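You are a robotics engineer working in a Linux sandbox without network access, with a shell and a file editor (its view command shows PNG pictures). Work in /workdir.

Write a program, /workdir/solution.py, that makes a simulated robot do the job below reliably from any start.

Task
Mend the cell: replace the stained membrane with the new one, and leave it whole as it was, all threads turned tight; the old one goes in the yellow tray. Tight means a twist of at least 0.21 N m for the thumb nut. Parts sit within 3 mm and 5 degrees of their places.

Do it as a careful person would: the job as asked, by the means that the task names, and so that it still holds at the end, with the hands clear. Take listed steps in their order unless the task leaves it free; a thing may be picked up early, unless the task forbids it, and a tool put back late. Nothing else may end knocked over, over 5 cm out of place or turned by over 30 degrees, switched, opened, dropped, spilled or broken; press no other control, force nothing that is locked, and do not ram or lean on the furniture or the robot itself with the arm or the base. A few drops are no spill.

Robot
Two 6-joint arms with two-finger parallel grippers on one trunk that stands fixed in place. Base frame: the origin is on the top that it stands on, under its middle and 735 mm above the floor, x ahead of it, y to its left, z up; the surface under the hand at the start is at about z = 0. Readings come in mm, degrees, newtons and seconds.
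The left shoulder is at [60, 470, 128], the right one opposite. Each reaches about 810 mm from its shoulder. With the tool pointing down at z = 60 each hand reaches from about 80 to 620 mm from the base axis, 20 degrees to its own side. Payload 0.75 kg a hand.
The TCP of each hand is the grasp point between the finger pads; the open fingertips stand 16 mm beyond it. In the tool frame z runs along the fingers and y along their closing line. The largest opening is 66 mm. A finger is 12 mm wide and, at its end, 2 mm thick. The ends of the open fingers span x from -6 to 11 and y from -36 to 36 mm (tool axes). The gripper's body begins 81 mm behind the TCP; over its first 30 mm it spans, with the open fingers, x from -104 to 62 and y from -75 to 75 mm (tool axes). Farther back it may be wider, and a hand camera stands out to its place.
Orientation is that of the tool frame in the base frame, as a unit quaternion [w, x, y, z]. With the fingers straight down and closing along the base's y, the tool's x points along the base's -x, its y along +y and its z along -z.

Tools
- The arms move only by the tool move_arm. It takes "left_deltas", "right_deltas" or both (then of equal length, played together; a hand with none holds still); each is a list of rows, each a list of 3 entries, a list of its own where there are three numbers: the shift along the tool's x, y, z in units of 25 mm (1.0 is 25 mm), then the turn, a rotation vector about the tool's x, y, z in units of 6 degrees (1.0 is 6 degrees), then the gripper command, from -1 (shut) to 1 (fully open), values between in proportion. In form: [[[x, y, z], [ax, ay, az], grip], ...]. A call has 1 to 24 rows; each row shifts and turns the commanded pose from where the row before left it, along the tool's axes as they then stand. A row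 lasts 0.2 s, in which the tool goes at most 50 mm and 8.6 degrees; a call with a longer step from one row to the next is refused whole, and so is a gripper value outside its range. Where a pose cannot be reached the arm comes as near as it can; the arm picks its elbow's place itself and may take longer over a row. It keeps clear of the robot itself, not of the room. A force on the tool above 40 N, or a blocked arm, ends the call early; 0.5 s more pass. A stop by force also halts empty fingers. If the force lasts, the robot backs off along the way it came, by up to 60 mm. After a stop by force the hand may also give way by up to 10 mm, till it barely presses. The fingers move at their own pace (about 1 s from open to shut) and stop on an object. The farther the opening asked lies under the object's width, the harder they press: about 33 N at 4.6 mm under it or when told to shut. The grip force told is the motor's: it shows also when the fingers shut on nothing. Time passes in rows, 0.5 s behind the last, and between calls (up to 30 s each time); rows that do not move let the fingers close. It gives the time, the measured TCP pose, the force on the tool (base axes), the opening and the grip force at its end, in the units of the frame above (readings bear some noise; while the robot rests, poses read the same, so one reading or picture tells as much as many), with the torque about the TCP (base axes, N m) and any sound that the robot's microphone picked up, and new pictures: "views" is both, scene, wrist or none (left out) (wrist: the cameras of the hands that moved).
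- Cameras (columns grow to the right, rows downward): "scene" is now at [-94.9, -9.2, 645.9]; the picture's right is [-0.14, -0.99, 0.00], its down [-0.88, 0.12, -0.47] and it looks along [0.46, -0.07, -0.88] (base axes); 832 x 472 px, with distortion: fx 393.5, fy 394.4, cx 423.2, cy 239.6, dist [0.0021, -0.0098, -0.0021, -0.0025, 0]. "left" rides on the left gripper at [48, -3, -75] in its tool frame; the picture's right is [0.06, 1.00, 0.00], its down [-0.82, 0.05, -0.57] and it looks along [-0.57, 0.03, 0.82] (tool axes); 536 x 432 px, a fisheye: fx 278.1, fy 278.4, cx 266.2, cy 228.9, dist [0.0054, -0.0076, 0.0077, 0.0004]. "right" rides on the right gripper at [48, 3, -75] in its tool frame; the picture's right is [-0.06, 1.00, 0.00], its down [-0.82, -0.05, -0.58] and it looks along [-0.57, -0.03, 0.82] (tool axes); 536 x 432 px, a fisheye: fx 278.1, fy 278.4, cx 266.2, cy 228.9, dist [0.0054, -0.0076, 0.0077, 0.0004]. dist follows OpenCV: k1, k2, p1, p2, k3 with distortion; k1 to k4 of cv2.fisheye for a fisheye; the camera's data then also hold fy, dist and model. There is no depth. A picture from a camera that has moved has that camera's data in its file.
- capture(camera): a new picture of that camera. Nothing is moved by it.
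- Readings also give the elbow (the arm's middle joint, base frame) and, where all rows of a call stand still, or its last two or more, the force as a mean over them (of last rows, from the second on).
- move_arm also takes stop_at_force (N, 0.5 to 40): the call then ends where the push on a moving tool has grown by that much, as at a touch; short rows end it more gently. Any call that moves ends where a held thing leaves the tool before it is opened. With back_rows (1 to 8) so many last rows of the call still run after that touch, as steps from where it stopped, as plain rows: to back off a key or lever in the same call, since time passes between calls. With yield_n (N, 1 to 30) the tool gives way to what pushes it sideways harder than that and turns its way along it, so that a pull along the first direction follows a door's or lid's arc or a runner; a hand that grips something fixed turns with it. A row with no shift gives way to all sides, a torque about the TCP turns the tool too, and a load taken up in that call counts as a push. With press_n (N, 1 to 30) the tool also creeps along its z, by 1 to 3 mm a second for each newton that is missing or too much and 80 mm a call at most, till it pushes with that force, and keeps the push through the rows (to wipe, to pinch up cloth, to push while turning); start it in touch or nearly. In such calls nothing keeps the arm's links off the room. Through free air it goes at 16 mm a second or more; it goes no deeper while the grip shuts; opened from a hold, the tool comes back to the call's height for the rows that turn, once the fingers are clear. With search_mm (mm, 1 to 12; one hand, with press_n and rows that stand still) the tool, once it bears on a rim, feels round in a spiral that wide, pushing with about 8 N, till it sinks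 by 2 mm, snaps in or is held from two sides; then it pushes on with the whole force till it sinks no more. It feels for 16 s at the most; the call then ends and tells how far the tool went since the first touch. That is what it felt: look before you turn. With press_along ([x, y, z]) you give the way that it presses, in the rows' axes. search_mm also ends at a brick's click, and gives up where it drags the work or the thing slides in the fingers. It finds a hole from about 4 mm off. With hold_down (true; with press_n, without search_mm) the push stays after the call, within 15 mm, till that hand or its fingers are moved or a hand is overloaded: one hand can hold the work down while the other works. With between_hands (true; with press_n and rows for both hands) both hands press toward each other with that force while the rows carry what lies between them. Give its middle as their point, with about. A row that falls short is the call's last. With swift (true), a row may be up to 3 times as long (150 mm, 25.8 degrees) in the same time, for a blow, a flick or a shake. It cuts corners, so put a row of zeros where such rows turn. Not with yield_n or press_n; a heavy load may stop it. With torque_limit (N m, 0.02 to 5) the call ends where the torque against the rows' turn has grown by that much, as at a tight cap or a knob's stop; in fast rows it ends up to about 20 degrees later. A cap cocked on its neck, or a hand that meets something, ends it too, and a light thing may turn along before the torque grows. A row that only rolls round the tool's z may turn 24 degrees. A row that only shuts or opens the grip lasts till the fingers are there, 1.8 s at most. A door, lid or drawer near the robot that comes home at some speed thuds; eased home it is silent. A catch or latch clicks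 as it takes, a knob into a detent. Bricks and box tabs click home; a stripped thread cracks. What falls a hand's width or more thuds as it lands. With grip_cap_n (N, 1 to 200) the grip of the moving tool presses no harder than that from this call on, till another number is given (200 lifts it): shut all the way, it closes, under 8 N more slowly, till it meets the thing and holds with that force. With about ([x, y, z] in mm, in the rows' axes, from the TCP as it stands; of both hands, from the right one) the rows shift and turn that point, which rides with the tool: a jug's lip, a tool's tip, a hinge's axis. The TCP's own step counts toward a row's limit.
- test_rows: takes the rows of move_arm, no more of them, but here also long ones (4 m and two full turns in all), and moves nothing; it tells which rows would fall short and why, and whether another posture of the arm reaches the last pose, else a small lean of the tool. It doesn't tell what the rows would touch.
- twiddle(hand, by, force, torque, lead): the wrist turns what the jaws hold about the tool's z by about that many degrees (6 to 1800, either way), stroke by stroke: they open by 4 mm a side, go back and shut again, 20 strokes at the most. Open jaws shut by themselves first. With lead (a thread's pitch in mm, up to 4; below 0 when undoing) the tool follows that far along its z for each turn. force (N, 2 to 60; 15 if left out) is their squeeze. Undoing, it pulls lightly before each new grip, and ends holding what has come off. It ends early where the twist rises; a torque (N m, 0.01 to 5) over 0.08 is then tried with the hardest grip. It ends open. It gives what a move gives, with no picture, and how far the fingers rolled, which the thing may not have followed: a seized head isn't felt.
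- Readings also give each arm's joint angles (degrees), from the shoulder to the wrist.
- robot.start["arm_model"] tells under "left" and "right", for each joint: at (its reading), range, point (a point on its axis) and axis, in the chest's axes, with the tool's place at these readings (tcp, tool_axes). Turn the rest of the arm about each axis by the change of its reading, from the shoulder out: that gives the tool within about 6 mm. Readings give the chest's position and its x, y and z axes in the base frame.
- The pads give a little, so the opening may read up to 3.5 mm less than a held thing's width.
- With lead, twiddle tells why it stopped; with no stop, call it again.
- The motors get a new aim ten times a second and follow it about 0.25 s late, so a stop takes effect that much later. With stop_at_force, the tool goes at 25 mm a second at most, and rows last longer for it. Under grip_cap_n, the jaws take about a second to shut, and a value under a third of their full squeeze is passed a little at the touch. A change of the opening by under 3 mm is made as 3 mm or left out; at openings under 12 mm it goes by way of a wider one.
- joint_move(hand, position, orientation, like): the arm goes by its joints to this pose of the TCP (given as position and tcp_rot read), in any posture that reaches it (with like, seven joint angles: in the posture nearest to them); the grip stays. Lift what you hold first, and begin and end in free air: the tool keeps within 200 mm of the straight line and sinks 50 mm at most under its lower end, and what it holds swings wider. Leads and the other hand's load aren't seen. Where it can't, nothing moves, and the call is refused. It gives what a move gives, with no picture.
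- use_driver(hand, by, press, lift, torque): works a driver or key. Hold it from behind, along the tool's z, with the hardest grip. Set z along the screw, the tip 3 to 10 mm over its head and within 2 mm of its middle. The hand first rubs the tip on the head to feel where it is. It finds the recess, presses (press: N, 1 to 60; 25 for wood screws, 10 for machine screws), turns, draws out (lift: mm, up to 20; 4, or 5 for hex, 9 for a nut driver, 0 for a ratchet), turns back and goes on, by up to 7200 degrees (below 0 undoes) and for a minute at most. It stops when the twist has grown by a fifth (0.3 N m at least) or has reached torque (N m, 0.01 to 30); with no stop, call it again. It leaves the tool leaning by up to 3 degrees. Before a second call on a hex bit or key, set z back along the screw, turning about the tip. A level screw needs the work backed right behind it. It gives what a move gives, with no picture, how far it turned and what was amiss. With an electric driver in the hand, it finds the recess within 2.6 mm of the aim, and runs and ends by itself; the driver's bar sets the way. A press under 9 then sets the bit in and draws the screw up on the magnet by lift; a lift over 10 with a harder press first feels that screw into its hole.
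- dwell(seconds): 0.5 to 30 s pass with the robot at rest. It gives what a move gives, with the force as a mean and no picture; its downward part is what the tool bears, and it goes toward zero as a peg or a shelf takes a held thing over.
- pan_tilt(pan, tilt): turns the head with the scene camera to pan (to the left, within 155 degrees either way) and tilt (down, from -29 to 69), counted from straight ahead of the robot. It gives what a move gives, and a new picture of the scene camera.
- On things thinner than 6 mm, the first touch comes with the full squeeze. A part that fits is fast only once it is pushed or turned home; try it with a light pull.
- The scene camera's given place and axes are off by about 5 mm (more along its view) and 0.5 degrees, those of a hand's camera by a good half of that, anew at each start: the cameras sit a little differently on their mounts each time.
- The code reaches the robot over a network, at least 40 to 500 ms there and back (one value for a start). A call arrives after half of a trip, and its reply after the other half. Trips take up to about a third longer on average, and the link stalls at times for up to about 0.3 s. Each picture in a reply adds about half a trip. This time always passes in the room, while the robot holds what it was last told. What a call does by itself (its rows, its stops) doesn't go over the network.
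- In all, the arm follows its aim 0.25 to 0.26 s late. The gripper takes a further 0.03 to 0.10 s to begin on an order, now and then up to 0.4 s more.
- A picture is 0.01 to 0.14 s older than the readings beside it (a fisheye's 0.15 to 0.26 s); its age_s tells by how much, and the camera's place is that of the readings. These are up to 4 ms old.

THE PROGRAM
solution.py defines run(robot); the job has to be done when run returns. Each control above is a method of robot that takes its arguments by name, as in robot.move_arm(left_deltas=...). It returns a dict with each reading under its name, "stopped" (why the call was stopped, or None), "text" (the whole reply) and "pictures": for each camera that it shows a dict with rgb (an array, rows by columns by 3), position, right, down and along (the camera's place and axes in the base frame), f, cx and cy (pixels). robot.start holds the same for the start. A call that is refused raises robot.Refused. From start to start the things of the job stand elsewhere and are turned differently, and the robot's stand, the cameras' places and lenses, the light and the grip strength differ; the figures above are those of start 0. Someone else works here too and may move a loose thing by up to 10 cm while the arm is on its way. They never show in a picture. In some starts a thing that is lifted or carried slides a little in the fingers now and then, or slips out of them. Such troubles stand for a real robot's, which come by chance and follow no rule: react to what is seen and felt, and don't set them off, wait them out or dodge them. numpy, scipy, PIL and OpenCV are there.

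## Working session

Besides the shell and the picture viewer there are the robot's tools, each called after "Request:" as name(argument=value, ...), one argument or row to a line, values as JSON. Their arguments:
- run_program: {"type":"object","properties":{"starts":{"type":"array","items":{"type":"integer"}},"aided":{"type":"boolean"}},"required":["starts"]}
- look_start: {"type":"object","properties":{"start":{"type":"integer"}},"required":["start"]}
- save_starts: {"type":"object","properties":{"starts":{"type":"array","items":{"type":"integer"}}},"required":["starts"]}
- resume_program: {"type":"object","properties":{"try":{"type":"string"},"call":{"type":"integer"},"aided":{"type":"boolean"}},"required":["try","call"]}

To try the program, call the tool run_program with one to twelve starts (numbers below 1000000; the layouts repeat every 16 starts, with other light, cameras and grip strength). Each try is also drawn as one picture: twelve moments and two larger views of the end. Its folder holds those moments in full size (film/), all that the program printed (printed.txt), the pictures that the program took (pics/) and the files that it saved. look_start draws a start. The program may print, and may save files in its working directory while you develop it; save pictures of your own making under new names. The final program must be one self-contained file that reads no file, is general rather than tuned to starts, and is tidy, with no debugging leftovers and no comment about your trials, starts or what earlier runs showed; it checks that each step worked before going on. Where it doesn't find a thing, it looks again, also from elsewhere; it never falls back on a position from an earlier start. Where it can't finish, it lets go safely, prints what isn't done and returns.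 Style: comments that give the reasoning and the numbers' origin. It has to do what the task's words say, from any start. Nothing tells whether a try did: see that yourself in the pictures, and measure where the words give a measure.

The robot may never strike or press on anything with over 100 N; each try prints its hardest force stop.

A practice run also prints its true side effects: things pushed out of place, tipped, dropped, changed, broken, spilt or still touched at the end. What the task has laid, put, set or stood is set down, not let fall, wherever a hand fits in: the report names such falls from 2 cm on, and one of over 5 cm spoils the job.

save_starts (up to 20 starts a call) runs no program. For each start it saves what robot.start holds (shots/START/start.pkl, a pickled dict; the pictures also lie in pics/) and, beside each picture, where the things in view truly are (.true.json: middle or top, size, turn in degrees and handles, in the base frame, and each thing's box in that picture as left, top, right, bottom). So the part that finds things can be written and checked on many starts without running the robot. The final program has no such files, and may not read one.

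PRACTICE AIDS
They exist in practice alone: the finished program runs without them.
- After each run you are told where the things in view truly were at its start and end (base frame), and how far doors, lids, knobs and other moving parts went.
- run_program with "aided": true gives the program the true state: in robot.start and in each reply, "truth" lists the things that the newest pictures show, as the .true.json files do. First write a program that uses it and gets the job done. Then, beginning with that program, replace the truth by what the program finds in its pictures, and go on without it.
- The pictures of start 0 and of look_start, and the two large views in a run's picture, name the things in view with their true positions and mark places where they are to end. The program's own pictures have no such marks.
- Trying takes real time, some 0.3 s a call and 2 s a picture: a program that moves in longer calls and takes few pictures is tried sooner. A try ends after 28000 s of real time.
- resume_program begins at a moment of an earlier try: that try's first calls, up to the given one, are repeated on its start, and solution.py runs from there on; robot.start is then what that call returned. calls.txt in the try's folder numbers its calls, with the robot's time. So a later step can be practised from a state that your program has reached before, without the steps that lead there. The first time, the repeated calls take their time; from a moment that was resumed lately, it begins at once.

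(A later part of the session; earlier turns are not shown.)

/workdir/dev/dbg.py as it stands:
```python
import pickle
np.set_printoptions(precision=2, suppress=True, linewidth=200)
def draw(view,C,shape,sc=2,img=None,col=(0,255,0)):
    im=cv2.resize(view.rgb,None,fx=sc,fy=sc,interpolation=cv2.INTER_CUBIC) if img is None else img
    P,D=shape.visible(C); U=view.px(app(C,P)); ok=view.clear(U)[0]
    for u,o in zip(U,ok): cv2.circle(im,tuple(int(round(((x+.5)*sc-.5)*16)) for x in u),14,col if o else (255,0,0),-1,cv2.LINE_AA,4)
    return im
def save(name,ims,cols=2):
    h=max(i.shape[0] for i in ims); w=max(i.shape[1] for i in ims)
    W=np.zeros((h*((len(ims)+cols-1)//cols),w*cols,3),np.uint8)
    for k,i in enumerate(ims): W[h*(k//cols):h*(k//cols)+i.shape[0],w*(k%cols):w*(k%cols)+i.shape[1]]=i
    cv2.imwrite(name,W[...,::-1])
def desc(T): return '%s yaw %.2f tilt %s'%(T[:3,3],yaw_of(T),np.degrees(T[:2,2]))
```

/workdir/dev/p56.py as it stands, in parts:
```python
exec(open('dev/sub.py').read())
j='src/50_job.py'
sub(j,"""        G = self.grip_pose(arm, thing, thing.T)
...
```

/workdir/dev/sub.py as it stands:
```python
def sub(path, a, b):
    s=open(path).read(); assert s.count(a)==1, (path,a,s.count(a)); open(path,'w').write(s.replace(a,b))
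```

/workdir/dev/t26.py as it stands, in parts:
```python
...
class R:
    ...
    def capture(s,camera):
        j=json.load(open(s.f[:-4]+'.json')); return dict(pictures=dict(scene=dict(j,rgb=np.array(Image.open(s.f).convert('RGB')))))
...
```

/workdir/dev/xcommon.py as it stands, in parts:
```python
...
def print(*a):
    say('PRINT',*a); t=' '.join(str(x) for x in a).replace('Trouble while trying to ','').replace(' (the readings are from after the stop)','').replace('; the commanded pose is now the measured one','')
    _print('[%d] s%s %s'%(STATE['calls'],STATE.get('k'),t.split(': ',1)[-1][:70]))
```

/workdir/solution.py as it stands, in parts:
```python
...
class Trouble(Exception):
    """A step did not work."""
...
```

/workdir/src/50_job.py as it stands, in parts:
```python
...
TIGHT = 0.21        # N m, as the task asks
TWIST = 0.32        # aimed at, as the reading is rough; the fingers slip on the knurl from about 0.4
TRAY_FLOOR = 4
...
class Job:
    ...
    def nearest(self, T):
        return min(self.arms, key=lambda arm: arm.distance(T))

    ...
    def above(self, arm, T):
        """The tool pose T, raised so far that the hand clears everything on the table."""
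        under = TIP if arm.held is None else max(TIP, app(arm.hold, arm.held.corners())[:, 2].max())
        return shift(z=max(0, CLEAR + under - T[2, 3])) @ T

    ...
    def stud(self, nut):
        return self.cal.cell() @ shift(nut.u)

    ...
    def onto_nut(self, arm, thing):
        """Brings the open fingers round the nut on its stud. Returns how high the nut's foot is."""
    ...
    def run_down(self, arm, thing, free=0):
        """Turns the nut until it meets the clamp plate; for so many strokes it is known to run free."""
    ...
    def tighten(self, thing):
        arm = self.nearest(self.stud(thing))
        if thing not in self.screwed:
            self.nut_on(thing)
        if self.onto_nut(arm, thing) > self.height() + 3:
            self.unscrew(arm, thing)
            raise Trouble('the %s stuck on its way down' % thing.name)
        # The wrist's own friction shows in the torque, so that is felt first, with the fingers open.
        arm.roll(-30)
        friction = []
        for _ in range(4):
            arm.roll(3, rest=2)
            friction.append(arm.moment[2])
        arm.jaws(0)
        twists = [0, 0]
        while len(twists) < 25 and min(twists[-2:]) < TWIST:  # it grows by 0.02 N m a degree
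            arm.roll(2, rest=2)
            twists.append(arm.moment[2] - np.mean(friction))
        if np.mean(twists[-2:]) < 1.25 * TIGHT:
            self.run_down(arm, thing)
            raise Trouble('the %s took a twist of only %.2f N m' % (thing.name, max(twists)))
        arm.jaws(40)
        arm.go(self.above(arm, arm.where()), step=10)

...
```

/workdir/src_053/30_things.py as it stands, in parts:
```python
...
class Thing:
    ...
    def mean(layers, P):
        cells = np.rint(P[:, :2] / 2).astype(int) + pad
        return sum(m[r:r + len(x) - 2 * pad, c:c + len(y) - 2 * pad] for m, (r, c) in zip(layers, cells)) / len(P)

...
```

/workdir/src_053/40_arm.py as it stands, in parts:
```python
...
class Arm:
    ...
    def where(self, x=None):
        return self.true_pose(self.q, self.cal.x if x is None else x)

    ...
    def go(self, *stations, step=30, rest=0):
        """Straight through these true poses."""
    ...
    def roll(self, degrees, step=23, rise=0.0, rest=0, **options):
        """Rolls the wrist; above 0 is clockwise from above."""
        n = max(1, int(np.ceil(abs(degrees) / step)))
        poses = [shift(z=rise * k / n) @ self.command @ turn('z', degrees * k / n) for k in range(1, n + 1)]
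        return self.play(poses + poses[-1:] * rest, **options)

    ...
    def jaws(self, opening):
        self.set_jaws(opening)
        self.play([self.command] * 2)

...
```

```bash
cd /workdir; for r in 051_start1050 052_start1062 052_start1055 052_start1067; do echo == $r; awk '/STEP 13 /,0' runs/$r/log.txt | grep -E "STEP|roll|PRINT|STOPPED" | sed -E 's/ at \[[^]]*\]//; s/F \[[^]]*\] //; s/^\[[0-9]+ [0-9]+\] +//; s/STOPPED.*/STOP/; s/roll //; s/ open / o/' | tr '\n' ';' | cut -c1-3300; echo; done; cat dev/tw.py | head -40; ls runs | grep 036
```

```text
== 051_start1050
STEP 13 screw on the first thumb nut;PRINT Trouble while trying to screw on the first thumb nut: the first thumb nut has been moved.;PRINT Trouble while trying to screw on the first thumb nut: the first thumb nut has been moved.;STOP;PRINT drag ? r [ 195. -151.    0.] tilt 0 -> [ 195. -151.];PRINT Trouble while trying to screw on the first thumb nut: stopped in row 8 (right hand): the force on the tool passed its limit at 45 N (the readings are from after the stop); the commanded pose is now the measured one.;PRINT drag True r [ 195. -150.    0.] tilt 0 -> [ 203. -158.];191 -> 164.2 Mz 0.1 o26.4;-330 -> -164.0 Mz -0.09 o40.5;330 -> 164.8 Mz 0.16 o26.9;-330 -> -164.0 Mz -0.11 o39.8;330 -> 165.0 Mz 0.14 o26.4;-330 -> -164.1 Mz -0.07 o40.3;330 -> 164.7 Mz 0.12 o26.5;-330 -> -164.4 Mz -0.09 o40.5;330 -> 164.7 Mz 0.14 o26.7;-330 -> -164.0 Mz -0.09 o39.8;330 -> 164.7 Mz 0.12 o26.5;-330 -> -163.9 Mz -0.12 o40.5;330 -> 164.7 Mz 0.15 o26.5;-330 -> -163.7 Mz -0.06 o40.5;STOP;330 -> -146.0 Mz -0.54 o26.9;STEP 14 screw on the second thumb nut;197 -> 164.4 Mz 0.11 o26.9;-330 -> -163.9 Mz -0.07 o39.8;330 -> 164.8 Mz 0.12 o26.5;-330 -> -164.6 Mz -0.08 o40.5;330 -> 164.6 Mz 0.12 o26.4;-330 -> -164.2 Mz -0.04 o40.5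;330 -> 164.1 Mz 0.18 o26.9;-330 -> -164.3 Mz -0.09 o39.8;330 -> 164.3 Mz 0.16 o26.4;-330 -> -164.1 Mz -0.05 o40.5;330 -> 164.6 Mz 0.13 o26.4;-330 -> -164.2 Mz -0.04 o40.5;330 -> 163.8 Mz 0.44 o26.9;-330 -> -163.9 Mz -0.06 o39.8;STOP;330 -> -162.2 Mz -0.35 o26.4;STEP 15 tighten the first thumb nut;-30 -> -55.2 Mz -0.1 o40.5;3 -> -53.4 Mz 0.1 o40.5;3 -> -50.2 Mz 0.13 o40.5;3 -> -46.9 Mz -0.01 o40.5;3 -> -44.0 Mz 0.13 o40.5;2 -> -42.6 Mz 0.43 o26.4;2 -> -40.8 Mz 0.46 o26.4;STEP 16 tighten the second thumb nut;-30 -> -61.9 Mz -0.1 o40.5;3 -> -59.9 Mz 0.09 o40.5;3 -> -57.2 Mz 0.09 o40.5;3 -> -54.1 Mz 0.11 o40.5;3 -> -50.9 Mz 0.13 o40.5;2 -> -49.3 Mz 0.34 o26.4;2 -> -47.4 Mz 0.35 o26.4;2 -> -45.1 Mz 0.4 o26.4;2 -> -43.4 Mz 0.4 o26.4;2 -> -41.3 Mz 0.44 o26.4;2 -> -39.7 Mz 0.43 o26.4;STEP 17 see that the stained membrane is still in the tray;STEP 18 take the hands away;PRINT The cell is mended.;

== 052_start1062
STEP 13 screw on the first thumb nut;132 -> 164.0 Mz 0.16 o26.3;-330 -> -163.9 Mz -0.07 o40.3;330 -> 164.8 Mz 0.16 o26.3;-330 -> -164.1 Mz -0.1 o40.3;330 -> 164.2 Mz 0.11 o26.9;-330 -> -164.1 Mz -0.06 o39.8;330 -> 164.9 Mz 0.15 o26.3;-330 -> -164.1 Mz -0.08 o40.3;330 -> 164.7 Mz 0.14 o26.3;-330 -> -164.2 Mz -0.14 o40.3;330 -> 165.0 Mz 0.13 o26.9;-330 -> -164.0 Mz -0.12 o39.8;330 -> 164.8 Mz 0.15 o26.3;-330 -> -164.0 Mz -0.09 o40.3;STOP;330 -> -88.4 Mz -0.47 o26.3;STEP 14 screw on the second thumb nut;194 -> 164.2 Mz 0.12 o26.9;-330 -> -163.9 Mz -0.08 o39.8;330 -> 164.7 Mz 0.11 o26.3;-330 -> -164.1 Mz -0.06 o40.3;330 -> 164.6 Mz 0.1 o26.3;-330 -> -164.2 Mz -0.12 o40.3;330 -> 164.7 Mz 0.09 o26.9;-330 -> -163.7 Mz -0.1 o39.8;330 -> 165.1 Mz 0.13 o26.3;-330 -> -164.0 Mz -0.12 o40.3;330 -> 164.7 Mz 0.11 o26.3;-330 -> -163.7 Mz -0.11 o40.3;330 -> 165.0 Mz 0.16 o26.9;-330 ->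 -164.0 Mz -0.07 o39.8;STOP;330 -> -153.3 Mz -0.22 o26.3;STEP 15 tighten the first thumb nut;-30 -> 2.7 Mz -0.08 o40.3;3 -> 4.9 Mz 0.13 o40.3;3 -> 7.8 Mz 0.15 o40.3;3 -> 11.0 Mz 0.08 o40.3;3 -> 13.9 Mz 0.09 o40.3;2 -> 15.2 Mz 0.37 o26.3;2 -> 17.2 Mz 0.48 o26.3;2 -> 18.8 Mz 0.58 o26.3;STEP 16 tighten the second thumb nut;-30 -> -59.0 Mz -0.04 o40.3;3 -> -56.4 Mz 0.11 o40.3;3 -> -53.6 Mz 0.08 o40.3;3 -> -50.8 Mz 0.11 o40.3;3 -> -47.7 Mz 0.08 o40.3;2 -> -45.9 Mz 0.21 o26.9;2 -> -43.9 Mz 0.24 o26.9;2 -> -42.0 Mz 0.29 o26.9;2 -> -39.9 Mz 0.32 o26.9;2 -> -38.1 Mz 0.35 o26.9;2 -> -36.1 Mz 0.35 o26.9;2 -> -34.0 Mz 0.37 o26.6;2 -> -31.9 Mz 0.3 o26.6;2 -> -30.0 Mz 0.27 o26.6;2 -> -28.0 Mz 0.36 o26.6;2 -> -26.3 Mz 0.37 o26.6;2 -> -24.2 Mz 0.38 o26.3;2 -> -22.0 Mz 0.43 o26.3;2 -> -20.4 Mz 0.44 o26.3;STEP 17 see that the stained membrane is still in the tray;STEP 18 take the hands away;PRINT The cell is mended.;

== 052_start1055
STEP 13 screw on the first thumb nut;127 -> 164.9 Mz 0.12 o26.6;-330 -> -164.4 Mz -0.11 o39.4;330 -> 164.4 Mz 0.12 o26.6;-330 -> -164.2 Mz -0.13 o40.6;330 -> 164.4 Mz 0.17 o26.9;-330 -> -164.0 Mz -0.13 o39.7;330 -> 164.7 Mz 0.15 o26.2;-330 -> -163.5 Mz -0.09 o40.3;330 -> 165.1 Mz 0.17 o26.2;-330 -> -163.9 Mz -0.12 o40.3;330 -> 164.7 Mz 0.09 o26.9;-330 -> -164.0 Mz -0.11 o39.7;330 -> 164.7 Mz 0.16 o26.2;-330 -> -163.8 Mz -0.04 o40.3;STOP;330 -> -57.8 Mz -0.45 o26.6;STEP 14 screw on the second thumb nut;PRINT Trouble while trying to screw on the second thumb nut: LET GO of second thumb nut.;134 -> 164.1 Mz 0.11 o26.2;-329 -> -163.9 Mz -0.08 o40.3;330 -> 165.0 Mz 0.1 o26.6;-330 -> -164.0 Mz -0.09 o40.3;330 -> 164.5 Mz 0.15 o26.9;-330 -> -164.1 Mz -0.07 o40.0;330 -> 164.7 Mz 0.15 o26.6;-330 -> -163.9 Mz -0.07 o40.6;330 -> 164.9 Mz 0.12 o26.6;-330 -> -163.9 Mz -0.07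 o40.6;330 -> 164.5 Mz 0.15 o26.6;-330 -> -163.6 Mz -0.1 o39.7;330 -> 165.1 Mz 0.17 o26.6;-330 -> -163.6 Mz -0.08 o39.4;STOP;330 -> 31.5 Mz -0.44 o26.2;STEP 15 tighten the first thumb nut;-30 -> 8.8 Mz -0.1 o40.3;3 -> 10.1 Mz 0.14 o40.3;3 -> 13.4 Mz 0.06 o40.3;3 -> 16.3 Mz 0.14 o40.3;3 -> 19.6 Mz 0.05 o40.3;2 -> 20.8 Mz 0.4 o26.6;2 -> 23.2 Mz 0.34 o26.6;2 -> 24.8 Mz 0.44 o26.2;2 -> 26.7 Mz 0.53 o26.2;STEP 16 tighten the second thumb nut;-30 -> 1.5 Mz -0.12 o40.3;3 -> 3.3 Mz 0.15 o40.3;3 -> 6.5 Mz 0.09 o40.3;3 -> 9.4 Mz 0.13 o40.3;3 -> 12.3 Mz 0.15 o40.3;2 -> 13.8 Mz 0.41 o26.6;2 -> 15.6 Mz 0.45 o26.6;2 -> 18.0 Mz 0.45 o26.6;STEP 17 see that the stained membrane is still in the tray;STEP 18 take the hands away;PRINT The cell is mended.;

== 052_start1067
STEP 13 screw on the first thumb nut;138 -> 164.5 Mz 0.18 o26.4;-330 -> -164.1 Mz -0.11 o40.5;330 -> 164.7 Mz 0.1 o26.4;-330 -> -163.7 Mz -0.08 o40.5;330 -> 164.9 Mz 0.13 o27.0;-330 -> -163.9 Mz -0.08 o39.9;330 -> 164.9 Mz 0.14 o26.4;-330 -> -164.1 Mz -0.06 o40.5;330 -> 164.6 Mz 0.11 o26.4;-330 -> -163.7 Mz -0.1 o40.5;330 -> 164.3 Mz 0.16 o26.8;-330 -> -163.8 Mz -0.1 o39.7;330 -> 164.8 Mz 0.16 o26.4;-330 -> -163.7 Mz -0.11 o40.5;STOP;330 -> -94.3 Mz -0.3 o26.4;STEP 14 screw on the second thumb nut;188 -> 164.3 Mz 0.14 o26.8;-330 -> -163.8 Mz -0.11 o39.7;330 -> 165.1 Mz 0.08 o26.4;-330 -> -164.3 Mz -0.07 o40.5;330 -> 164.3 Mz 0.16 o26.4;-330 -> -164.5 Mz -0.14 o40.5;330 -> 164.3 Mz 0.15 o26.8;-330 -> -164.6 Mz -0.1 o39.7;330 -> 164.6 Mz 0.11 o26.4;-330 -> -164.2 Mz -0.09 o40.5;330 -> 164.9 Mz 0.16 o26.4;-330 -> -164.3 Mz -0.12 o40.5;330 -> 164.4 Mz 0.3 o26.8;-330 -> -164.3 Mz -0.06 o39.7;STOP;330 -> -161.1 Mz -0.24 o26.2;STEP 15 tighten the first thumb nut;-30 -> -2.2 Mz -0.13 o40.5;3 -> -0.1 Mz 0.11 o40.5;3 -> 2.4 Mz 0.08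 o40.5;3 -> 5.8 Mz 0.1 o40.5;3 -> 8.8 Mz 0.11 o40.5;2 -> 10.0 Mz 0.45 o26.4;2 -> 11.9 Mz 0.5 o26.4;STEP 16 tighten the second thumb nut;-30 -> -52.6 Mz -0.11 o40.3;3 -> -50.7 Mz 0.14 o40.3;3 -> -47.4 Mz 0.1 o40.3;3 -> -44.6 Mz 0.13 o40.3;3 -> -41.4 Mz 0.13 o40.3;2 -> -39.9 Mz 0.28 o26.4;2 -> -38.2 Mz 0.29 o26.4;2 -> -36.0 Mz 0.34 o26.4;2 -> -34.2 Mz 0.35 o26.4;2 -> -32.3 Mz 0.35 o26.4;2 -> -30.2 Mz 0.41 o26.4;2 -> -28.2 Mz 0.43 o26.4;2 -> -26.2 Mz 0.44 o26.4;2 -> -24.2 Mz 0.48 o26.4;2 -> -22.2 Mz 0.5 o26.4;STEP 17 see that the stained membrane is still in the tray;STEP 18 take the hands away;PRINT The cell is mended.;

import glob,re,sys
for f in sorted(glob.glob('runs/%s*/log.txt'%sys.argv[1])):
    L=open(f).read().split('\n'); fr=[];tw=[];g='';p=[]
    for l in L:
        m=re.search(r'roll (3|2) -> .*at \[(.*?)\].* Mz (\S+)',l)
        if m:
            (fr if m.group(1)=='3' else tw).append(float(m.group(3)))
            if m.group(1)=='2': p.append([float(x) for x in m.group(2).split()])
        elif 'jaws 0' in l: g=l.split('->')[1].split()[1]
        elif tw:
            import numpy as np
            print(f.split('/')[1],'grip',g,'fr %.2f'%np.mean(fr),'moved %.1f'%np.linalg.norm(np.subtract(p[-1],p[0])),' '.join('%.2f'%(t-np.mean(fr)) for t in tw)); fr=[];tw=[];p=[]
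036_start44
054_start2036
```

```bash
cd /workdir; cat runs/036_start44/printed.txt | cut -c1-200 | head -70; tail -45 runs/036_start44/solution.py; cat dev/build.sh; sed -n 120,150p dev/harness.py
```

```text
first thumb nut fr [0.12 0.16 0.12 0.14] [(0, 171.0), (0.32, 171.0, 20.5), (0.43, 170.0, 22.1), (0.21, 170.0, 24.4), (0.27, 170.0, 26.6), (0.28, 170.0, 28.6), (0.23, 169.0, 30.4), (0.26, 169.0, 32.3),
   undo fr [-0.11 -0.12 -0.1  -0.13] [(0, 167.0), (-0.22, 167.0), (-0.26, 167.0), (-0.35, 168.0), (-0.36, 171.0), (-0.33, 175.0), (-0.23, 179.0), (-0.23, -177.0), (-0.17, -173.0), (-0.17, -169.0), (-0
second thumb nut fr [0.09 0.13 0.03 0.09] [(0, -173.0), (0.41, -174.0, 12.8), (0.42, -175.0, 14.9), (0.46, -177.0, 16.8), (0.46, -178.0, 18.9), (0.59, -179.0, 20.6), (0.48, 179.0, 22.8), (0.46, 179.0,
   undo fr [-0.12 -0.11 -0.1   0.  ] [(0, 176.0), (-0.43, 177.0), (-0.32, 177.0), (-0.3, 177.0), (-0.27, 178.0), (-0.37, 178.0), (-0.45, 179.0), (-0.43, -177.0), (-0.37, -173.0), (-0.32, -170.0), (-0.
            job,first=_Job(robot),0
            if 'experiment' in globals(): return experiment(job)
        def wrap_step(k,what,step):
            def g():
                if STATE.get('k')!=k:
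                    if k>first or not resume: checkpoint(job,k)
                    say('STEP',k,what)
                STATE['k']=k; step()
            return g
        steps=[(w,wrap_step(k,w,st)) for k,(w,st) in enumerate(job.steps()) if first<=k<globals().get('LAST',99)]
        class Shim:
            def __init__(s,r): pass
            def steps(s): return steps
            def __getattr__(s,n): return getattr(job,n)
        Job=Shim
        try: _run(robot)
        finally: Job=_Job
    except Exception: say('EXC',traceback.format_exc()[-1500:]); _print('EXC',traceback.format_exc()[-400:])
    finally:
        pickle.dump(LOG,open('log.pkl','wb')); open('log.txt','w').write('\n'.join(LINES)+'\n')
@patch(_Job,'lay')
def _(f,s,thing,T):
    f(s,thing,T); say('  lay',thing.name,T[:3,3].round(1),'yaw %.0f tilt %.0f'%(yaw_of(T),tilt_of(T)),'flat',thing.flat,thing.T[2,3].round(1),truth_of(thing.name,T))
@patch(Arm,'rise')
def _(f,s,mm):
    r=f(s,mm); say('  rise %.1f -> %.1f'%(mm,r)); return r
def experiment(job):
    for n in job.nuts:
        arm=job.nearest(job.stud(n)); job.onto_nut(arm,n)
        def yaw():
            job.robot.capture(camera='scene'); job.robot.capture(camera=arm.side)
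            c=[t for t in STATE['truth'] if 'nut' in t['name']]; t=min(c,key=lambda t:abs(t['centre'][1]-job.stud(n)[1,3])); return t['yaw']
        arm.roll(-30); fr=[]
        for _ in range(4): arm.roll(3,rest=2); fr.append(arm.moment[2])
        arm.jaws(0); out=[(0,yaw())]
        for k in range(14):
            arm.roll(2,rest=2); out.append((round(float(arm.moment[2]-np.mean(fr)),2),yaw(),round(float(arm.roll_at()),1)))
        _print(n.name,'fr',np.round(fr,2),out)
        arm.jaws(40); arm.roll(10); fr=[]
        for _ in range(4): arm.roll(-3,rest=2); fr.append(arm.moment[2])
        arm.jaws(0); out=[(0,yaw())]
        for k in range(16):
            arm.roll(-4,rest=2); out.append((round(float(arm.moment[2]-np.mean(fr)),2),yaw()))
        _print('   undo fr',np.round(fr,2),out)
        arm.jaws(40); arm.go(job.above(arm,arm.where()),step=10)
#!/bin/bash
# usage: build.sh [resume ck path or -] [extra files]
cd /workdir; r=${1:--}; shift
{ cat src/*.py dev/dbg.py; if [ "$r" = - ]; then echo "RESUME=None"; else echo "RESUME='$r'"; fi; cat dev/harness.py "$@"; } > solution.py
python3 -c "exec(open('solution.py').read())" && echo built
            job,first=restore('/workdir/runs/'+RESUME,robot)
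            if 'refresh' in globals(): refresh(job)
            if 'experiment' in globals(): return experiment(job)
        else:
            job,first=_Job(robot),0; job.troubles=(Trouble,robot.Refused)
            if 'experiment' in globals(): return experiment(job)
        def wrap_step(k,what,step):
            def g():
                if STATE.get('k')!=k:
                    if k>first or not resume: checkpoint(job,k)
                    say('STEP',k,what)
                STATE['k']=k; step()
            return g
        steps=[(w,wrap_step(k,w,st)) for k,(w,st) in enumerate(job.steps()) if first<=k<globals().get('LAST',99)]
        class Shim:
            def __init__(s,r): pass
            def steps(s): return steps
            def __getattr__(s,n): return getattr(job,n)
        Job=Shim
        try: _run(robot)
        finally: Job=_Job
    except Exception: say('EXC',traceback.format_exc()[-1500:]); _print('EXC',traceback.format_exc()[-400:])
    finally:
        pickle.dump(LOG,open('log.pkl','wb')); open('log.txt','w').write('\n'.join(LINES)+'\n')
@patch(_Job,'lay')
def _(f,s,thing,T):
    f(s,thing,T); say('  lay',thing.name,T[:3,3].round(1),'yaw %.0f tilt %.0f'%(yaw_of(T),tilt_of(T)),'flat',thing.flat,thing.T[2,3].round(1),truth_of(thing.name,T))
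@patch(Arm,'rise')
def _(f,s,mm):
    r=f(s,mm); say('  rise %.1f -> %.1f'%(mm,r)); return r
```

```bash
cd /workdir; grep -h "STEP 18" runs/052_start1063/log.txt runs/052_start1062/log.txt runs/045_start1031/log.txt; cat > dev/x13.py <<'E'
def experiment(job):
    for n in job.nuts:
        arm=job.nearest(job.stud(n)); job.onto_nut(arm,n)
        def yaw():
            job.robot.capture(camera=arm.side)
            c=[t for t in STATE['truth'] if 'nut' in t['name']]; t=min(c,key=lambda t:abs(t['centre'][1]-job.stud(n)[1,3])); return int(t['yaw'])
        arm.roll(30); fr=[]
        for _ in range(4): arm.roll(-3,rest=2); fr.append(arm.moment[2])
        arm.jaws(0); out=[(0,yaw())]
        for k in range(16):
            arm.roll(-3 if k<8 else -12,rest=2); out.append((round(float(arm.moment[2]-np.mean(fr)),2),yaw()))
        _print(n.name,'undo',' '.join('%s@%s'%o for o in out))
        arm.jaws(40); arm.go(job.above(arm,arm.where()),step=10)
E
bash dev/build.sh 052_start1063/ck_18.pkl dev/x13.py
```

```text
[640 1491] STEP 18 take the hands away
[743 1974] STEP 18 take the hands away
[677 1604] STEP 18 take the hands away
built
```

Request:
resume_program(
  try="052_start1063",
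  call=640,
  aided=true,
)

```text
start 1063: the program ran to its end; ended at 1595 s after 95 calls; force stops 0; side effects: none; picture: runs/055_start1063/film.png
truly, at the start (base frame, mm): new membrane middle [162.0, 220.0, 21.0], turned -77.0 degrees; seal frame middle [260.0, 35.0, 51.0], turned -90.0 degrees; feed spacer middle [260.0, 35.0, 57.0], turned -90.0 degrees; cover block middle [260.0, 35.0, 69.0], turned -90.0 degrees; clamp plate middle [260.0, 35.0, 81.0], turned -90.0 degrees; thumb nut middle [260.0, 87.0, 93.0], turned -90.0 degrees; thumb nut middle [260.0, -17.0, 93.0], turned -90.0 degrees; stained membrane middle [260.0, 35.0, 45.0], turned -90.0 degrees; yellow tray inside top [180.0, -200.0, 4.0], turned -90.0 degrees; cell leaflet middle [454.0, 35.0, 133.0], turned -90.0 degrees; tray middle [180.0, -200.0, 14.0], turned -90.0 degrees; membrane rest middle [162.0, 220.0, 9.0], turned -77.0 degrees; model leaflet middle [570.0, -291.0, 133.0], turned 0.0 degrees; box leaflet middle [570.0, 362.0, 133.0], turned -180.0 degrees
truly, at the end (base frame, mm): new membrane middle [260.0, 35.0, 45.0], turned -90.0 degrees; seal frame middle [260.0, 35.0, 51.0], turned -90.0 degrees; feed spacer middle [260.0, 35.0, 57.0], turned -90.0 degrees; cover block middle [261.0, 35.0, 69.0], turned -90.0 degrees; clamp plate middle [259.0, 36.0, 81.0], turned -90.0 degrees; thumb nut middle [260.0, 87.0, 94.0], turned -65.0 degrees; thumb nut middle [260.0, -17.0, 94.0], turned 173.0 degrees; stained membrane middle [180.0, -193.0, 7.0], turned -90.0 degrees; yellow tray inside top [178.0, -199.0, 4.0], turned -90.0 degrees; cell leaflet middle [454.0, 35.0, 133.0], turned -90.0 degrees; tray middle [178.0, -199.0, 14.0], turned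 -90.0 degrees; membrane rest middle [162.0, 220.0, 9.0], turned -77.0 degrees; desiccant pot middle [250.0, 570.0, 10.0], turned 175.0 degrees; brown sample box right front ear middle [406.0, 515.0, 2.0], turned to -0.0 degrees (shut 90.0, open 0.0); box leaflet middle [570.0, 362.0, 133.0], turned -180.0 degrees; model leaflet middle [570.0, -291.0, 133.0], turned 0.0 degrees
truly, parts that move: brown sample box right front ear turns from 90 (shut) to 0 (open) degrees: -0 at the start, -0 to -0 on the way, -0 at the end; brown sample box inner wall turns from 90 (shut) to 0 (open) degrees: 0 at the start, 0 to 0 on the way, 0 at the end
first thumb nut undo 0@-178 -0.21@-177 -0.27@-177 -0.28@-176 -0.21@-174 -0.25@-171 -0.19@-167 -0.16@-165 -0.14@-162 -0.08@-150 -0.05@-138 -0.04@-126 -0.03@-114 -0.03@-101 0.0@-90 -0.03@-78 0.0@-65
second thumb nut undo 0@54 -0.28@56 -0.35@59 -0.26@62 -0.29@65 -0.2@68 -0.18@71 -0.14@74 -0.12@77 -0.1@89 -0.01@101 -0.08@113 -0.04@125 -0.05@137 -0.05@149 0.01@162 -0.02@173
```

```bash
cd /workdir; cat src/*.py > solution.py; python3 dev/tw.py 052 | cut -c1-190;  python3 dev/tw.py 053 | cut -c1-190; python3 dev/tw.py 051 | cut -c1-190
```

```text
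052_start1053 grip 32.7 fr 0.10 moved 0.1 0.39 0.39
052_start1053 grip 32.6 fr 0.08 moved 0.0 0.15 0.14 0.22 0.18 0.23 0.23 0.29 0.29 0.32 0.35 0.44
052_start1055 grip 32.7 fr 0.10 moved 0.3 0.30 0.24 0.34 0.43
052_start1055 grip 33.2 fr 0.13 moved 0.2 0.28 0.32 0.32
052_start1059 grip 33.3 fr 0.10 moved 0.4 0.30 0.39 0.41
052_start1059 grip 33.6 fr 0.12 moved 0.2 0.02 0.06 0.10 0.07 0.17 0.13 0.20 0.18 0.24 0.21 0.23 0.26 0.22 0.23 0.31 0.34 0.34
052_start1062 grip 32.8 fr 0.11 moved 0.3 0.26 0.37 0.47
052_start1062 grip 33.3 fr 0.10 moved 0.2 0.11 0.14 0.19 0.23 0.26 0.26 0.28 0.20 0.18 0.27 0.28 0.29 0.33 0.34
052_start1063 grip 32.8 fr 0.12 moved 0.4 0.30 0.39 0.44
052_start1063 grip 33.5 fr 0.10 moved 0.2 0.24 0.29 0.31 0.25 0.21 0.19 0.31 0.31 0.33 0.30 0.44 0.41
052_start1064 grip 32.8 fr 0.09 moved 0.3 0.32 0.34 0.30 0.36 0.26 0.21 0.22 0.29 0.41 0.41
052_start1064 grip 33.0 fr 0.10 moved 0.5 0.15 0.12 0.19 0.15 0.19 0.24 0.25 0.25 0.26 0.34 0.32
052_start1067 grip 32.4 fr 0.10 moved 0.3 0.35 0.40
052_start1067 grip 32.7 fr 0.12 moved 0.1 0.16 0.16 0.22 0.22 0.22 0.28 0.30 0.32 0.35 0.38
052_start1068 grip 32.7 fr 0.10 moved 0.6 0.22 0.26 0.25 0.37 0.36
052_start1068 grip 33.2 fr 0.12 moved 0.9 0.12 0.12 0.08 0.15 0.16 0.17 0.22 0.25 0.29 0.33 0.30 0.27 0.31 0.22 0.26 0.23 0.20 0.24 0.31 0.26 0.40 0.42
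052_start1070 grip 33.3 fr 0.11 moved 0.5 0.34 0.31 0.31 0.25 0.31 0.38 0.43
052_start1070 grip 32.7 fr 0.11 moved 0.1 0.10 0.11 0.14 0.19 0.19 0.23 0.27 0.30 0.28 0.33 0.32
053_start1075 grip 33.4 fr 0.11 moved 0.1 0.35 0.45
053_start1075 grip 32.5 fr 0.10 moved 0.1 0.10 0.15 0.16 0.18 0.26 0.24 0.29 0.33 0.30 0.39 0.40
053_start1078 grip 33.5 fr 0.13 moved 0.1 0.40 0.42
053_start1078 grip 32.8 fr 0.09 moved 0.4 0.10 0.11 0.17 0.15 0.23 0.27 0.25 0.30 0.26 0.33 0.35
053_start1079 grip 33.2 fr 0.10 moved 0.1 0.24 0.28 0.32 0.42 0.45
053_start1079 grip 33.0 fr 0.10 moved 0.3 0.07 0.10 0.14 0.17 0.14 0.22 0.18 0.26 0.24 0.12 0.18 0.22 0.28 0.30 0.30 0.40 0.38
053_start1080 grip 33.0 fr 0.10 moved 0.4 0.24 0.19 0.23 0.38 0.37
053_start1080 grip 33.5 fr 0.11 moved 0.7 0.14 0.16 0.21 0.17 0.25 0.24 0.28 0.29 0.21 0.27 0.31 0.33 0.36
053_start1084 grip 33.3 fr 0.11 moved 0.7 0.29 0.29 0.32 0.31 0.33 0.22 0.29 0.27 0.15 0.33 0.33
053_start1084 grip 33.1 fr 0.11 moved 0.5 0.14 0.10 0.13 0.16 0.12 0.17 0.20 0.25 0.23 0.29 0.30 0.34 0.37
053_start1085 grip 33.1 fr 0.10 moved 0.4 0.23 0.33 0.35
053_start1085 grip 33.1 fr 0.11 moved 0.4 0.19 0.30 0.32 0.29 0.32 0.35
053_start1086 grip 33.1 fr 0.12 moved 0.7 0.30 0.36 0.39
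053_start1086 grip 32.9 fr 0.07 moved 0.2 0.30 0.26 0.32 0.30 0.34 0.33
053_start1087 grip 32.5 fr 0.11 moved 0.2 0.28 0.30 0.19 0.20 0.33 0.36
053_start1087 grip 32.9 fr 0.14 moved 0.3 0.10 0.12 0.12 0.10 0.16 0.16 0.20 0.20 0.23 0.29 0.26 0.30 0.34 0.40
051_start1040 grip 33.4 fr 0.08 moved 0.2 0.29 0.32 0.36 0.45
051_start1040 grip 32.8 fr 0.06 moved 0.2 0.18 0.06 0.20 0.26 0.26 0.24 0.32 0.30 0.34 0.39
051_start1041 grip 32.8 fr 0.11 moved 0.1 0.36 0.49
051_start1041 grip 32.7 fr 0.15 moved 0.6 0.10 0.11 0.18 0.14 0.22 0.22 0.26 0.26 0.30 0.32 0.35
051_start1042 grip 33.1 fr 0.12 moved 0.7 0.27 0.33 0.28 0.22 0.28 0.40 0.42
051_start1042 grip 32.7 fr 0.13 moved 0.2 0.15 0.19 0.21 0.28 0.26 0.27 0.30 0.34 0.37
051_start1044 grip 33.5 fr 0.07 moved 0.1 0.22 0.23 0.23 0.25 0.41 0.37
051_start1044 grip 32.9 fr 0.07 moved 0.2 0.19 0.23 0.29 0.28 0.29 0.30 0.27 0.29 0.25 0.29 0.37 0.42
051_start1045 grip 33.1 fr 0.13 moved 0.1 0.33 0.28 0.36 0.24 0.27 0.25 0.24 0.29 0.29 0.37 0.35
051_start1045 grip 33.7 fr 0.13 moved 0.3 0.10 0.18 0.09 0.05 0.14 0.20 0.21 0.21 0.24 0.33 0.33
051_start1049 grip 33.2 fr 0.13 moved 0.2 0.35 0.37
051_start1049 grip 32.9 fr 0.11 moved 1.1 0.14 0.11 0.18 0.19 0.20 0.20 0.30 0.28 0.29 0.26 0.30 0.36 0.35
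051_start1050 grip 32.9 fr 0.09 moved 0.1 0.34 0.37
051_start1050 grip 32.8 fr 0.10 moved 0.4 0.24 0.24 0.30 0.30 0.34 0.33
```

```bash
cd /workdir; grep -h "STEP 18" runs/051_start1045/log.txt; grep -h "STEP 1 " runs/051_start1045/log.txt; sed -i 's/for k in range(16):/for k in range(20):/; s/-3 if k<8 else -12,rest=2/-2 if k<14 else -6,rest=4/' dev/x13.py; bash dev/build.sh 051_start1045/ck_1.pkl dev/x13.py
```

```text
[716 1749] STEP 18 take the hands away
[29 63] STEP 1 take off the first thumb nut
built
```

Request:
resume_program(
  try="051_start1045",
  call=29,
  aided=true,
)

```text
start 1045: the program ran to its end; ended at 200 s after 111 calls; force stops 0; side effects: none; picture: runs/056_start1045/film.png
truly, at the start (base frame, mm): new membrane middle [84.0, 194.0, 21.0], turned -127.0 degrees; seal frame middle [260.0, -15.0, 51.0], turned -90.0 degrees; feed spacer middle [260.0, -15.0, 57.0], turned -90.0 degrees; cover block middle [260.0, -15.0, 69.0], turned -90.0 degrees; clamp plate middle [260.0, -15.0, 81.0], turned -90.0 degrees; thumb nut middle [260.0, 37.0, 93.0], turned -90.0 degrees; thumb nut middle [260.0, -67.0, 93.0], turned -90.0 degrees; stained membrane middle [260.0, -15.0, 45.0], turned -90.0 degrees; yellow tray inside top [180.0, -250.0, 4.0], turned -90.0 degrees; cell leaflet middle [424.0, -14.0, 133.0], turned -92.0 degrees; tray middle [180.0, -250.0, 14.0], turned -90.0 degrees; model leaflet middle [570.0, -341.0, 133.0], turned 0.0 degrees; membrane rest middle [84.0, 194.0, 9.0], turned -127.0 degrees; oxygen stem middle [332.0, -550.0, 53.0], turned 90.0 degrees; oxygen stem middle [269.0, -550.0, 53.0], turned 90.0 degrees; oxygen stem middle [395.0, -550.0, 53.0], turned 90.0 degrees
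truly, at the end (base frame, mm): new membrane middle [84.0, 194.0, 21.0], turned -127.0 degrees; seal frame middle [260.0, -15.0, 51.0], turned -90.0 degrees; feed spacer middle [260.0, -15.0, 57.0], turned -90.0 degrees; cover block middle [260.0, -15.0, 69.0], turned -90.0 degrees; clamp plate middle [260.0, -15.0, 81.0], turned -90.0 degrees; thumb nut middle [260.0, 37.0, 94.0], turned -27.0 degrees; thumb nut middle [260.0, -67.0, 94.0], turned -28.0 degrees; stained membrane middle [260.0, -15.0, 45.0], turned -90.0 degrees; yellow tray inside top [180.0, -250.0, 4.0], turned -90.0 degrees; cell leaflet middle [424.0, -14.0, 133.0], turned -92.0 degrees; tray middle [180.0, -250.0, 14.0], turned -90.0 degrees; membrane rest middle [84.0, 194.0, 9.0], turned -127.0 degrees; desiccant pot middle [250.0, 520.0, 10.0], turned 175.0 degrees; brown sample box right front ear middle [406.0, 465.0, 2.0], turned to -0.0 degrees (shut 90.0, open 0.0); brown sample box inner wall middle [353.0, 570.0, 2.0], turned to 0.0 degrees (shut 90.0, open 0.0); brown sample box wall top middle [380.0, 570.0, 2.0], turned to -0.0 degrees (shut 90.0, open 0.0)
truly, parts that move: brown sample box right front ear turns from 90 (shut) to 0 (open) degrees: -0 at the start, -0 to -0 on the way, -0 at the end; brown sample box inner wall turns from 90 (shut) to 0 (open) degrees: 0 at the start, 0 to 0 on the way, 0 at the end; brown sample box wall top turns from 90 (shut) to 0 (open) degrees: -0 at the start, -0 to -0 on the way, -0 at the end
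first thumb nut undo 0@-90 -0.07@-88 -0.07@-86 -0.06@-84 -0.01@-82 -0.06@-80 -0.04@-79 -0.01@-77 -0.07@-75 -0.07@-73 -0.06@-71 -0.04@-69 -0.06@-67 -0.04@-65 -0.04@-63 -0.07@-57 -0.04@-51 -0.04@-45 -0.04@-39 -0.04@-33 -0.07@-27
second thumb nut undo 0@-90 -0.04@-88 -0.01@-86 -0.06@-85 0.0@-83 -0.05@-81 -0.05@-79 0.03@-77 -0.05@-75 -0.02@-73 -0.03@-71 -0.04@-70 -0.01@-68 -0.01@-65 -0.05@-64 0.06@-57 -0.03@-52 -0.04@-46 0.0@-40 -0.06@-34 -0.02@-28
```

```bash
cd /workdir; bash dev/build.sh 051_start1045/ck_18.pkl dev/x13.py
```

```text
built
```

Request:
resume_program(
  try="051_start1045",
  call=716,
  aided=true,
)

```text
start 1045: the program ran to its end; ended at 1880 s after 110 calls; force stops 0; side effects: none; picture: runs/057_start1045/film.png
truly, at the start (base frame, mm): new membrane middle [84.0, 194.0, 21.0], turned -127.0 degrees; seal frame middle [260.0, -15.0, 51.0], turned -90.0 degrees; feed spacer middle [260.0, -15.0, 57.0], turned -90.0 degrees; cover block middle [260.0, -15.0, 69.0], turned -90.0 degrees; clamp plate middle [260.0, -15.0, 81.0], turned -90.0 degrees; thumb nut middle [260.0, 37.0, 93.0], turned -90.0 degrees; thumb nut middle [260.0, -67.0, 93.0], turned -90.0 degrees; stained membrane middle [260.0, -15.0, 45.0], turned -90.0 degrees; yellow tray inside top [180.0, -250.0, 4.0], turned -90.0 degrees; cell leaflet middle [424.0, -14.0, 133.0], turned -92.0 degrees; tray middle [180.0, -250.0, 14.0], turned -90.0 degrees; model leaflet middle [570.0, -341.0, 133.0], turned 0.0 degrees; membrane rest middle [84.0, 194.0, 9.0], turned -127.0 degrees; oxygen stem middle [332.0, -550.0, 53.0], turned 90.0 degrees; oxygen stem middle [269.0, -550.0, 53.0], turned 90.0 degrees; oxygen stem middle [395.0, -550.0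, 53.0], turned 90.0 degrees
truly, at the end (base frame, mm): new membrane middle [259.0, -14.0, 45.0], turned -90.0 degrees; seal frame middle [260.0, -15.0, 51.0], turned -90.0 degrees; feed spacer middle [260.0, -16.0, 57.0], turned -90.0 degrees; cover block middle [261.0, -15.0, 69.0], turned -90.0 degrees; clamp plate middle [260.0, -16.0, 81.0], turned -90.0 degrees; thumb nut middle [260.0, 37.0, 93.0], turned -105.0 degrees; thumb nut middle [260.0, -67.0, 93.0], turned -175.0 degrees; stained membrane middle [183.0, -235.0, 7.0], turned -91.0 degrees; yellow tray inside top [181.0, -250.0, 4.0], turned -91.0 degrees; cell leaflet middle [424.0, -14.0, 133.0], turned -92.0 degrees; tray middle [181.0, -250.0, 14.0], turned -91.0 degrees; membrane rest middle [84.0, 194.0, 9.0], turned -127.0 degrees; desiccant pot middle [250.0, 520.0, 10.0], turned 175.0 degrees; brown sample box right front ear middle [406.0, 465.0, 2.0], turned to -0.0 degrees (shut 90.0, open 0.0); brown sample box inner wall middle [353.0, 570.0, 2.0], turned to 0.0 degrees (shut 90.0, open 0.0); brown sample box wall top middle [380.0, 570.0, 2.0], turned to -0.0 degrees (shut 90.0, open 0.0)
truly, parts that move: brown sample box right front ear turns from 90 (shut) to 0 (open) degrees: -0 at the start, -0 to -0 on the way, -0 at the end; brown sample box inner wall turns from 90 (shut) to 0 (open) degrees: 0 at the start, 0 to 0 on the way, 0 at the end; brown sample box wall top turns from 90 (shut) to 0 (open) degrees: -0 at the start, -0 to -0 on the way, -0 at the end
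first thumb nut undo 0@-169 -0.27@-167 -0.23@-165 -0.21@-164 -0.19@-161 -0.16@-159 -0.13@-157 -0.12@-155 -0.07@-153 -0.06@-152 -0.1@-150 -0.09@-148 -0.06@-146 -0.06@-143 -0.01@-141 -0.06@-135 -0.07@-130 -0.03@-123 0.0@-118 -0.06@-111 -0.05@-105
second thumb nut undo 0@122 -0.29@123 -0.19@125 -0.2@127 -0.2@129 -0.14@131 -0.11@133 -0.11@135 -0.11@137 -0.1@139 -0.14@141 -0.08@143 -0.05@145 -0.07@147 -0.05@149 -0.01@156 -0.02@161 -0.05@167 -0.01@173 -0.05@179 -0.01@-175
```

```bash
cd /workdir; cat src/*.py > solution.py; for r in 03 04 05; do python3 dev/tw.py $r; done > dev/tw.txt; python3 - <<'E'
import numpy as np,re
S=[]
for l in open('dev/tw.txt'):
    p=l.split()
    try: tw=np.array(list(map(float,p[7:])))
    except: continue
    if len(tw)>=2 and p[0][:3]>='035' and p[0][:3] not in('036','055','056','057'): S.append((p[0],p[2],tw))
print(len(S),'grips',sorted({round(float(s[1])) for s in S}))
best=np.array([np.convolve(t,[.5,.5],'valid').max() for _,_,t in S]); n=np.array([len(t) for _,_,t in S])
print('best pair pct',np.percentile(best,[0,2,10,50,90,100]).round(2),'steps',np.percentile(n,[10,50,90,100]))
for s,b in zip(S,best):
    if len(s[2])>=20: print(s[0],'%.2f'%b,' '.join('%.2f'%x for x in s[2]))
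E
```

```text
114 grips [32, 33, 34]
best pair pct [0.32 0.33 0.34 0.36 0.42 0.44] steps [ 2.  7. 13. 22.]
035_start115 0.42 0.06 0.10 0.10 0.12 0.09 0.15 0.18 0.17 0.21 0.22 0.28 0.23 0.29 0.34 0.23 0.32 0.30 0.30 0.32 0.29 0.40 0.43
035_start193 0.41 0.08 0.14 0.16 0.20 0.21 0.20 0.27 0.27 0.25 0.32 0.28 0.39 0.24 0.23 0.19 0.19 0.24 0.25 0.40 0.41
045_start1020 0.35 0.07 0.10 0.15 0.15 0.18 0.24 0.30 0.33 0.27 0.30 0.39 0.30 0.29 0.30 0.26 0.24 0.17 0.18 0.27 0.36 0.35
045_start1027 0.36 0.10 0.17 0.12 0.16 0.26 0.27 0.27 0.23 0.26 0.26 0.30 0.36 0.32 0.34 0.30 0.29 0.29 0.29 0.33 0.39
052_start1068 0.41 0.12 0.12 0.08 0.15 0.16 0.17 0.22 0.25 0.29 0.33 0.30 0.27 0.31 0.22 0.26 0.23 0.20 0.24 0.31 0.26 0.40 0.42
```

```bash
cd /workdir; cp -r src src_054; python3 - <<'E'
import sys; sys.path.insert(0,'dev')
from sub import sub
p='src/50_job.py'
sub(p,'TWIST = 0.32        # aimed at','TWIST = 0.35        # aimed at')
sub(p,'''        while len(twists) < 25 and min(twists[-2:]) < TWIST:  # it grows by 0.02 N m a degree
''','''        while len(twists) < 28 and min(twists[-2:]) < TWIST:  # it grows by 0.012 N m a degree
''')
sub(p,'''        if np.mean(twists[-2:]) < 1.25 * TIGHT:
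            self.run_down(arm, thing)
            raise Trouble('the %s took a twist of only %.2f N m' % (thing.name, max(twists)))
''','''        twist = np.convolve(twists, [0.5, 0.5]).max()  # the nut keeps that, even if the fingers have slipped since
        if twist < 1.45 * TIGHT:
            self.run_down(arm, thing)
            raise Trouble('the %s took a twist of only %.2f N m' % (thing.name, twist))
''')
E
diff src_054/50_job.py src/50_job.py; cat src/*.py > solution.py; python3 dev/lint.py; cp solution.py dev/solution_058.py
```

```text
6c6
< TWIST = 0.32        # aimed at, as the reading is rough; the fingers slip on the knurl from about 0.4
---
> TWIST = 0.35        # aimed at, as the reading is rough; the fingers slip on the knurl from about 0.4
662c662
<         while len(twists) < 25 and min(twists[-2:]) < TWIST:  # it grows by 0.02 N m a degree
---
>         while len(twists) < 28 and min(twists[-2:]) < TWIST:  # it grows by 0.012 N m a degree
665c665,666
<         if np.mean(twists[-2:]) < 1.25 * TIGHT:
---
>         twist = np.convolve(twists, [0.5, 0.5]).max()  # the nut keeps that, even if the fingers have slipped since
>         if twist < 1.45 * TIGHT:
667c668
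<             raise Trouble('the %s took a twist of only %.2f N m' % (thing.name, max(twists)))
---
>             raise Trouble('the %s took a twist of only %.2f N m' % (thing.name, twist))
undefined set()
unused defs set() unused attrs set() unused names {'MOST_TRIM', 'PER_ARM'}
unknown attrs set()
long lines []
```

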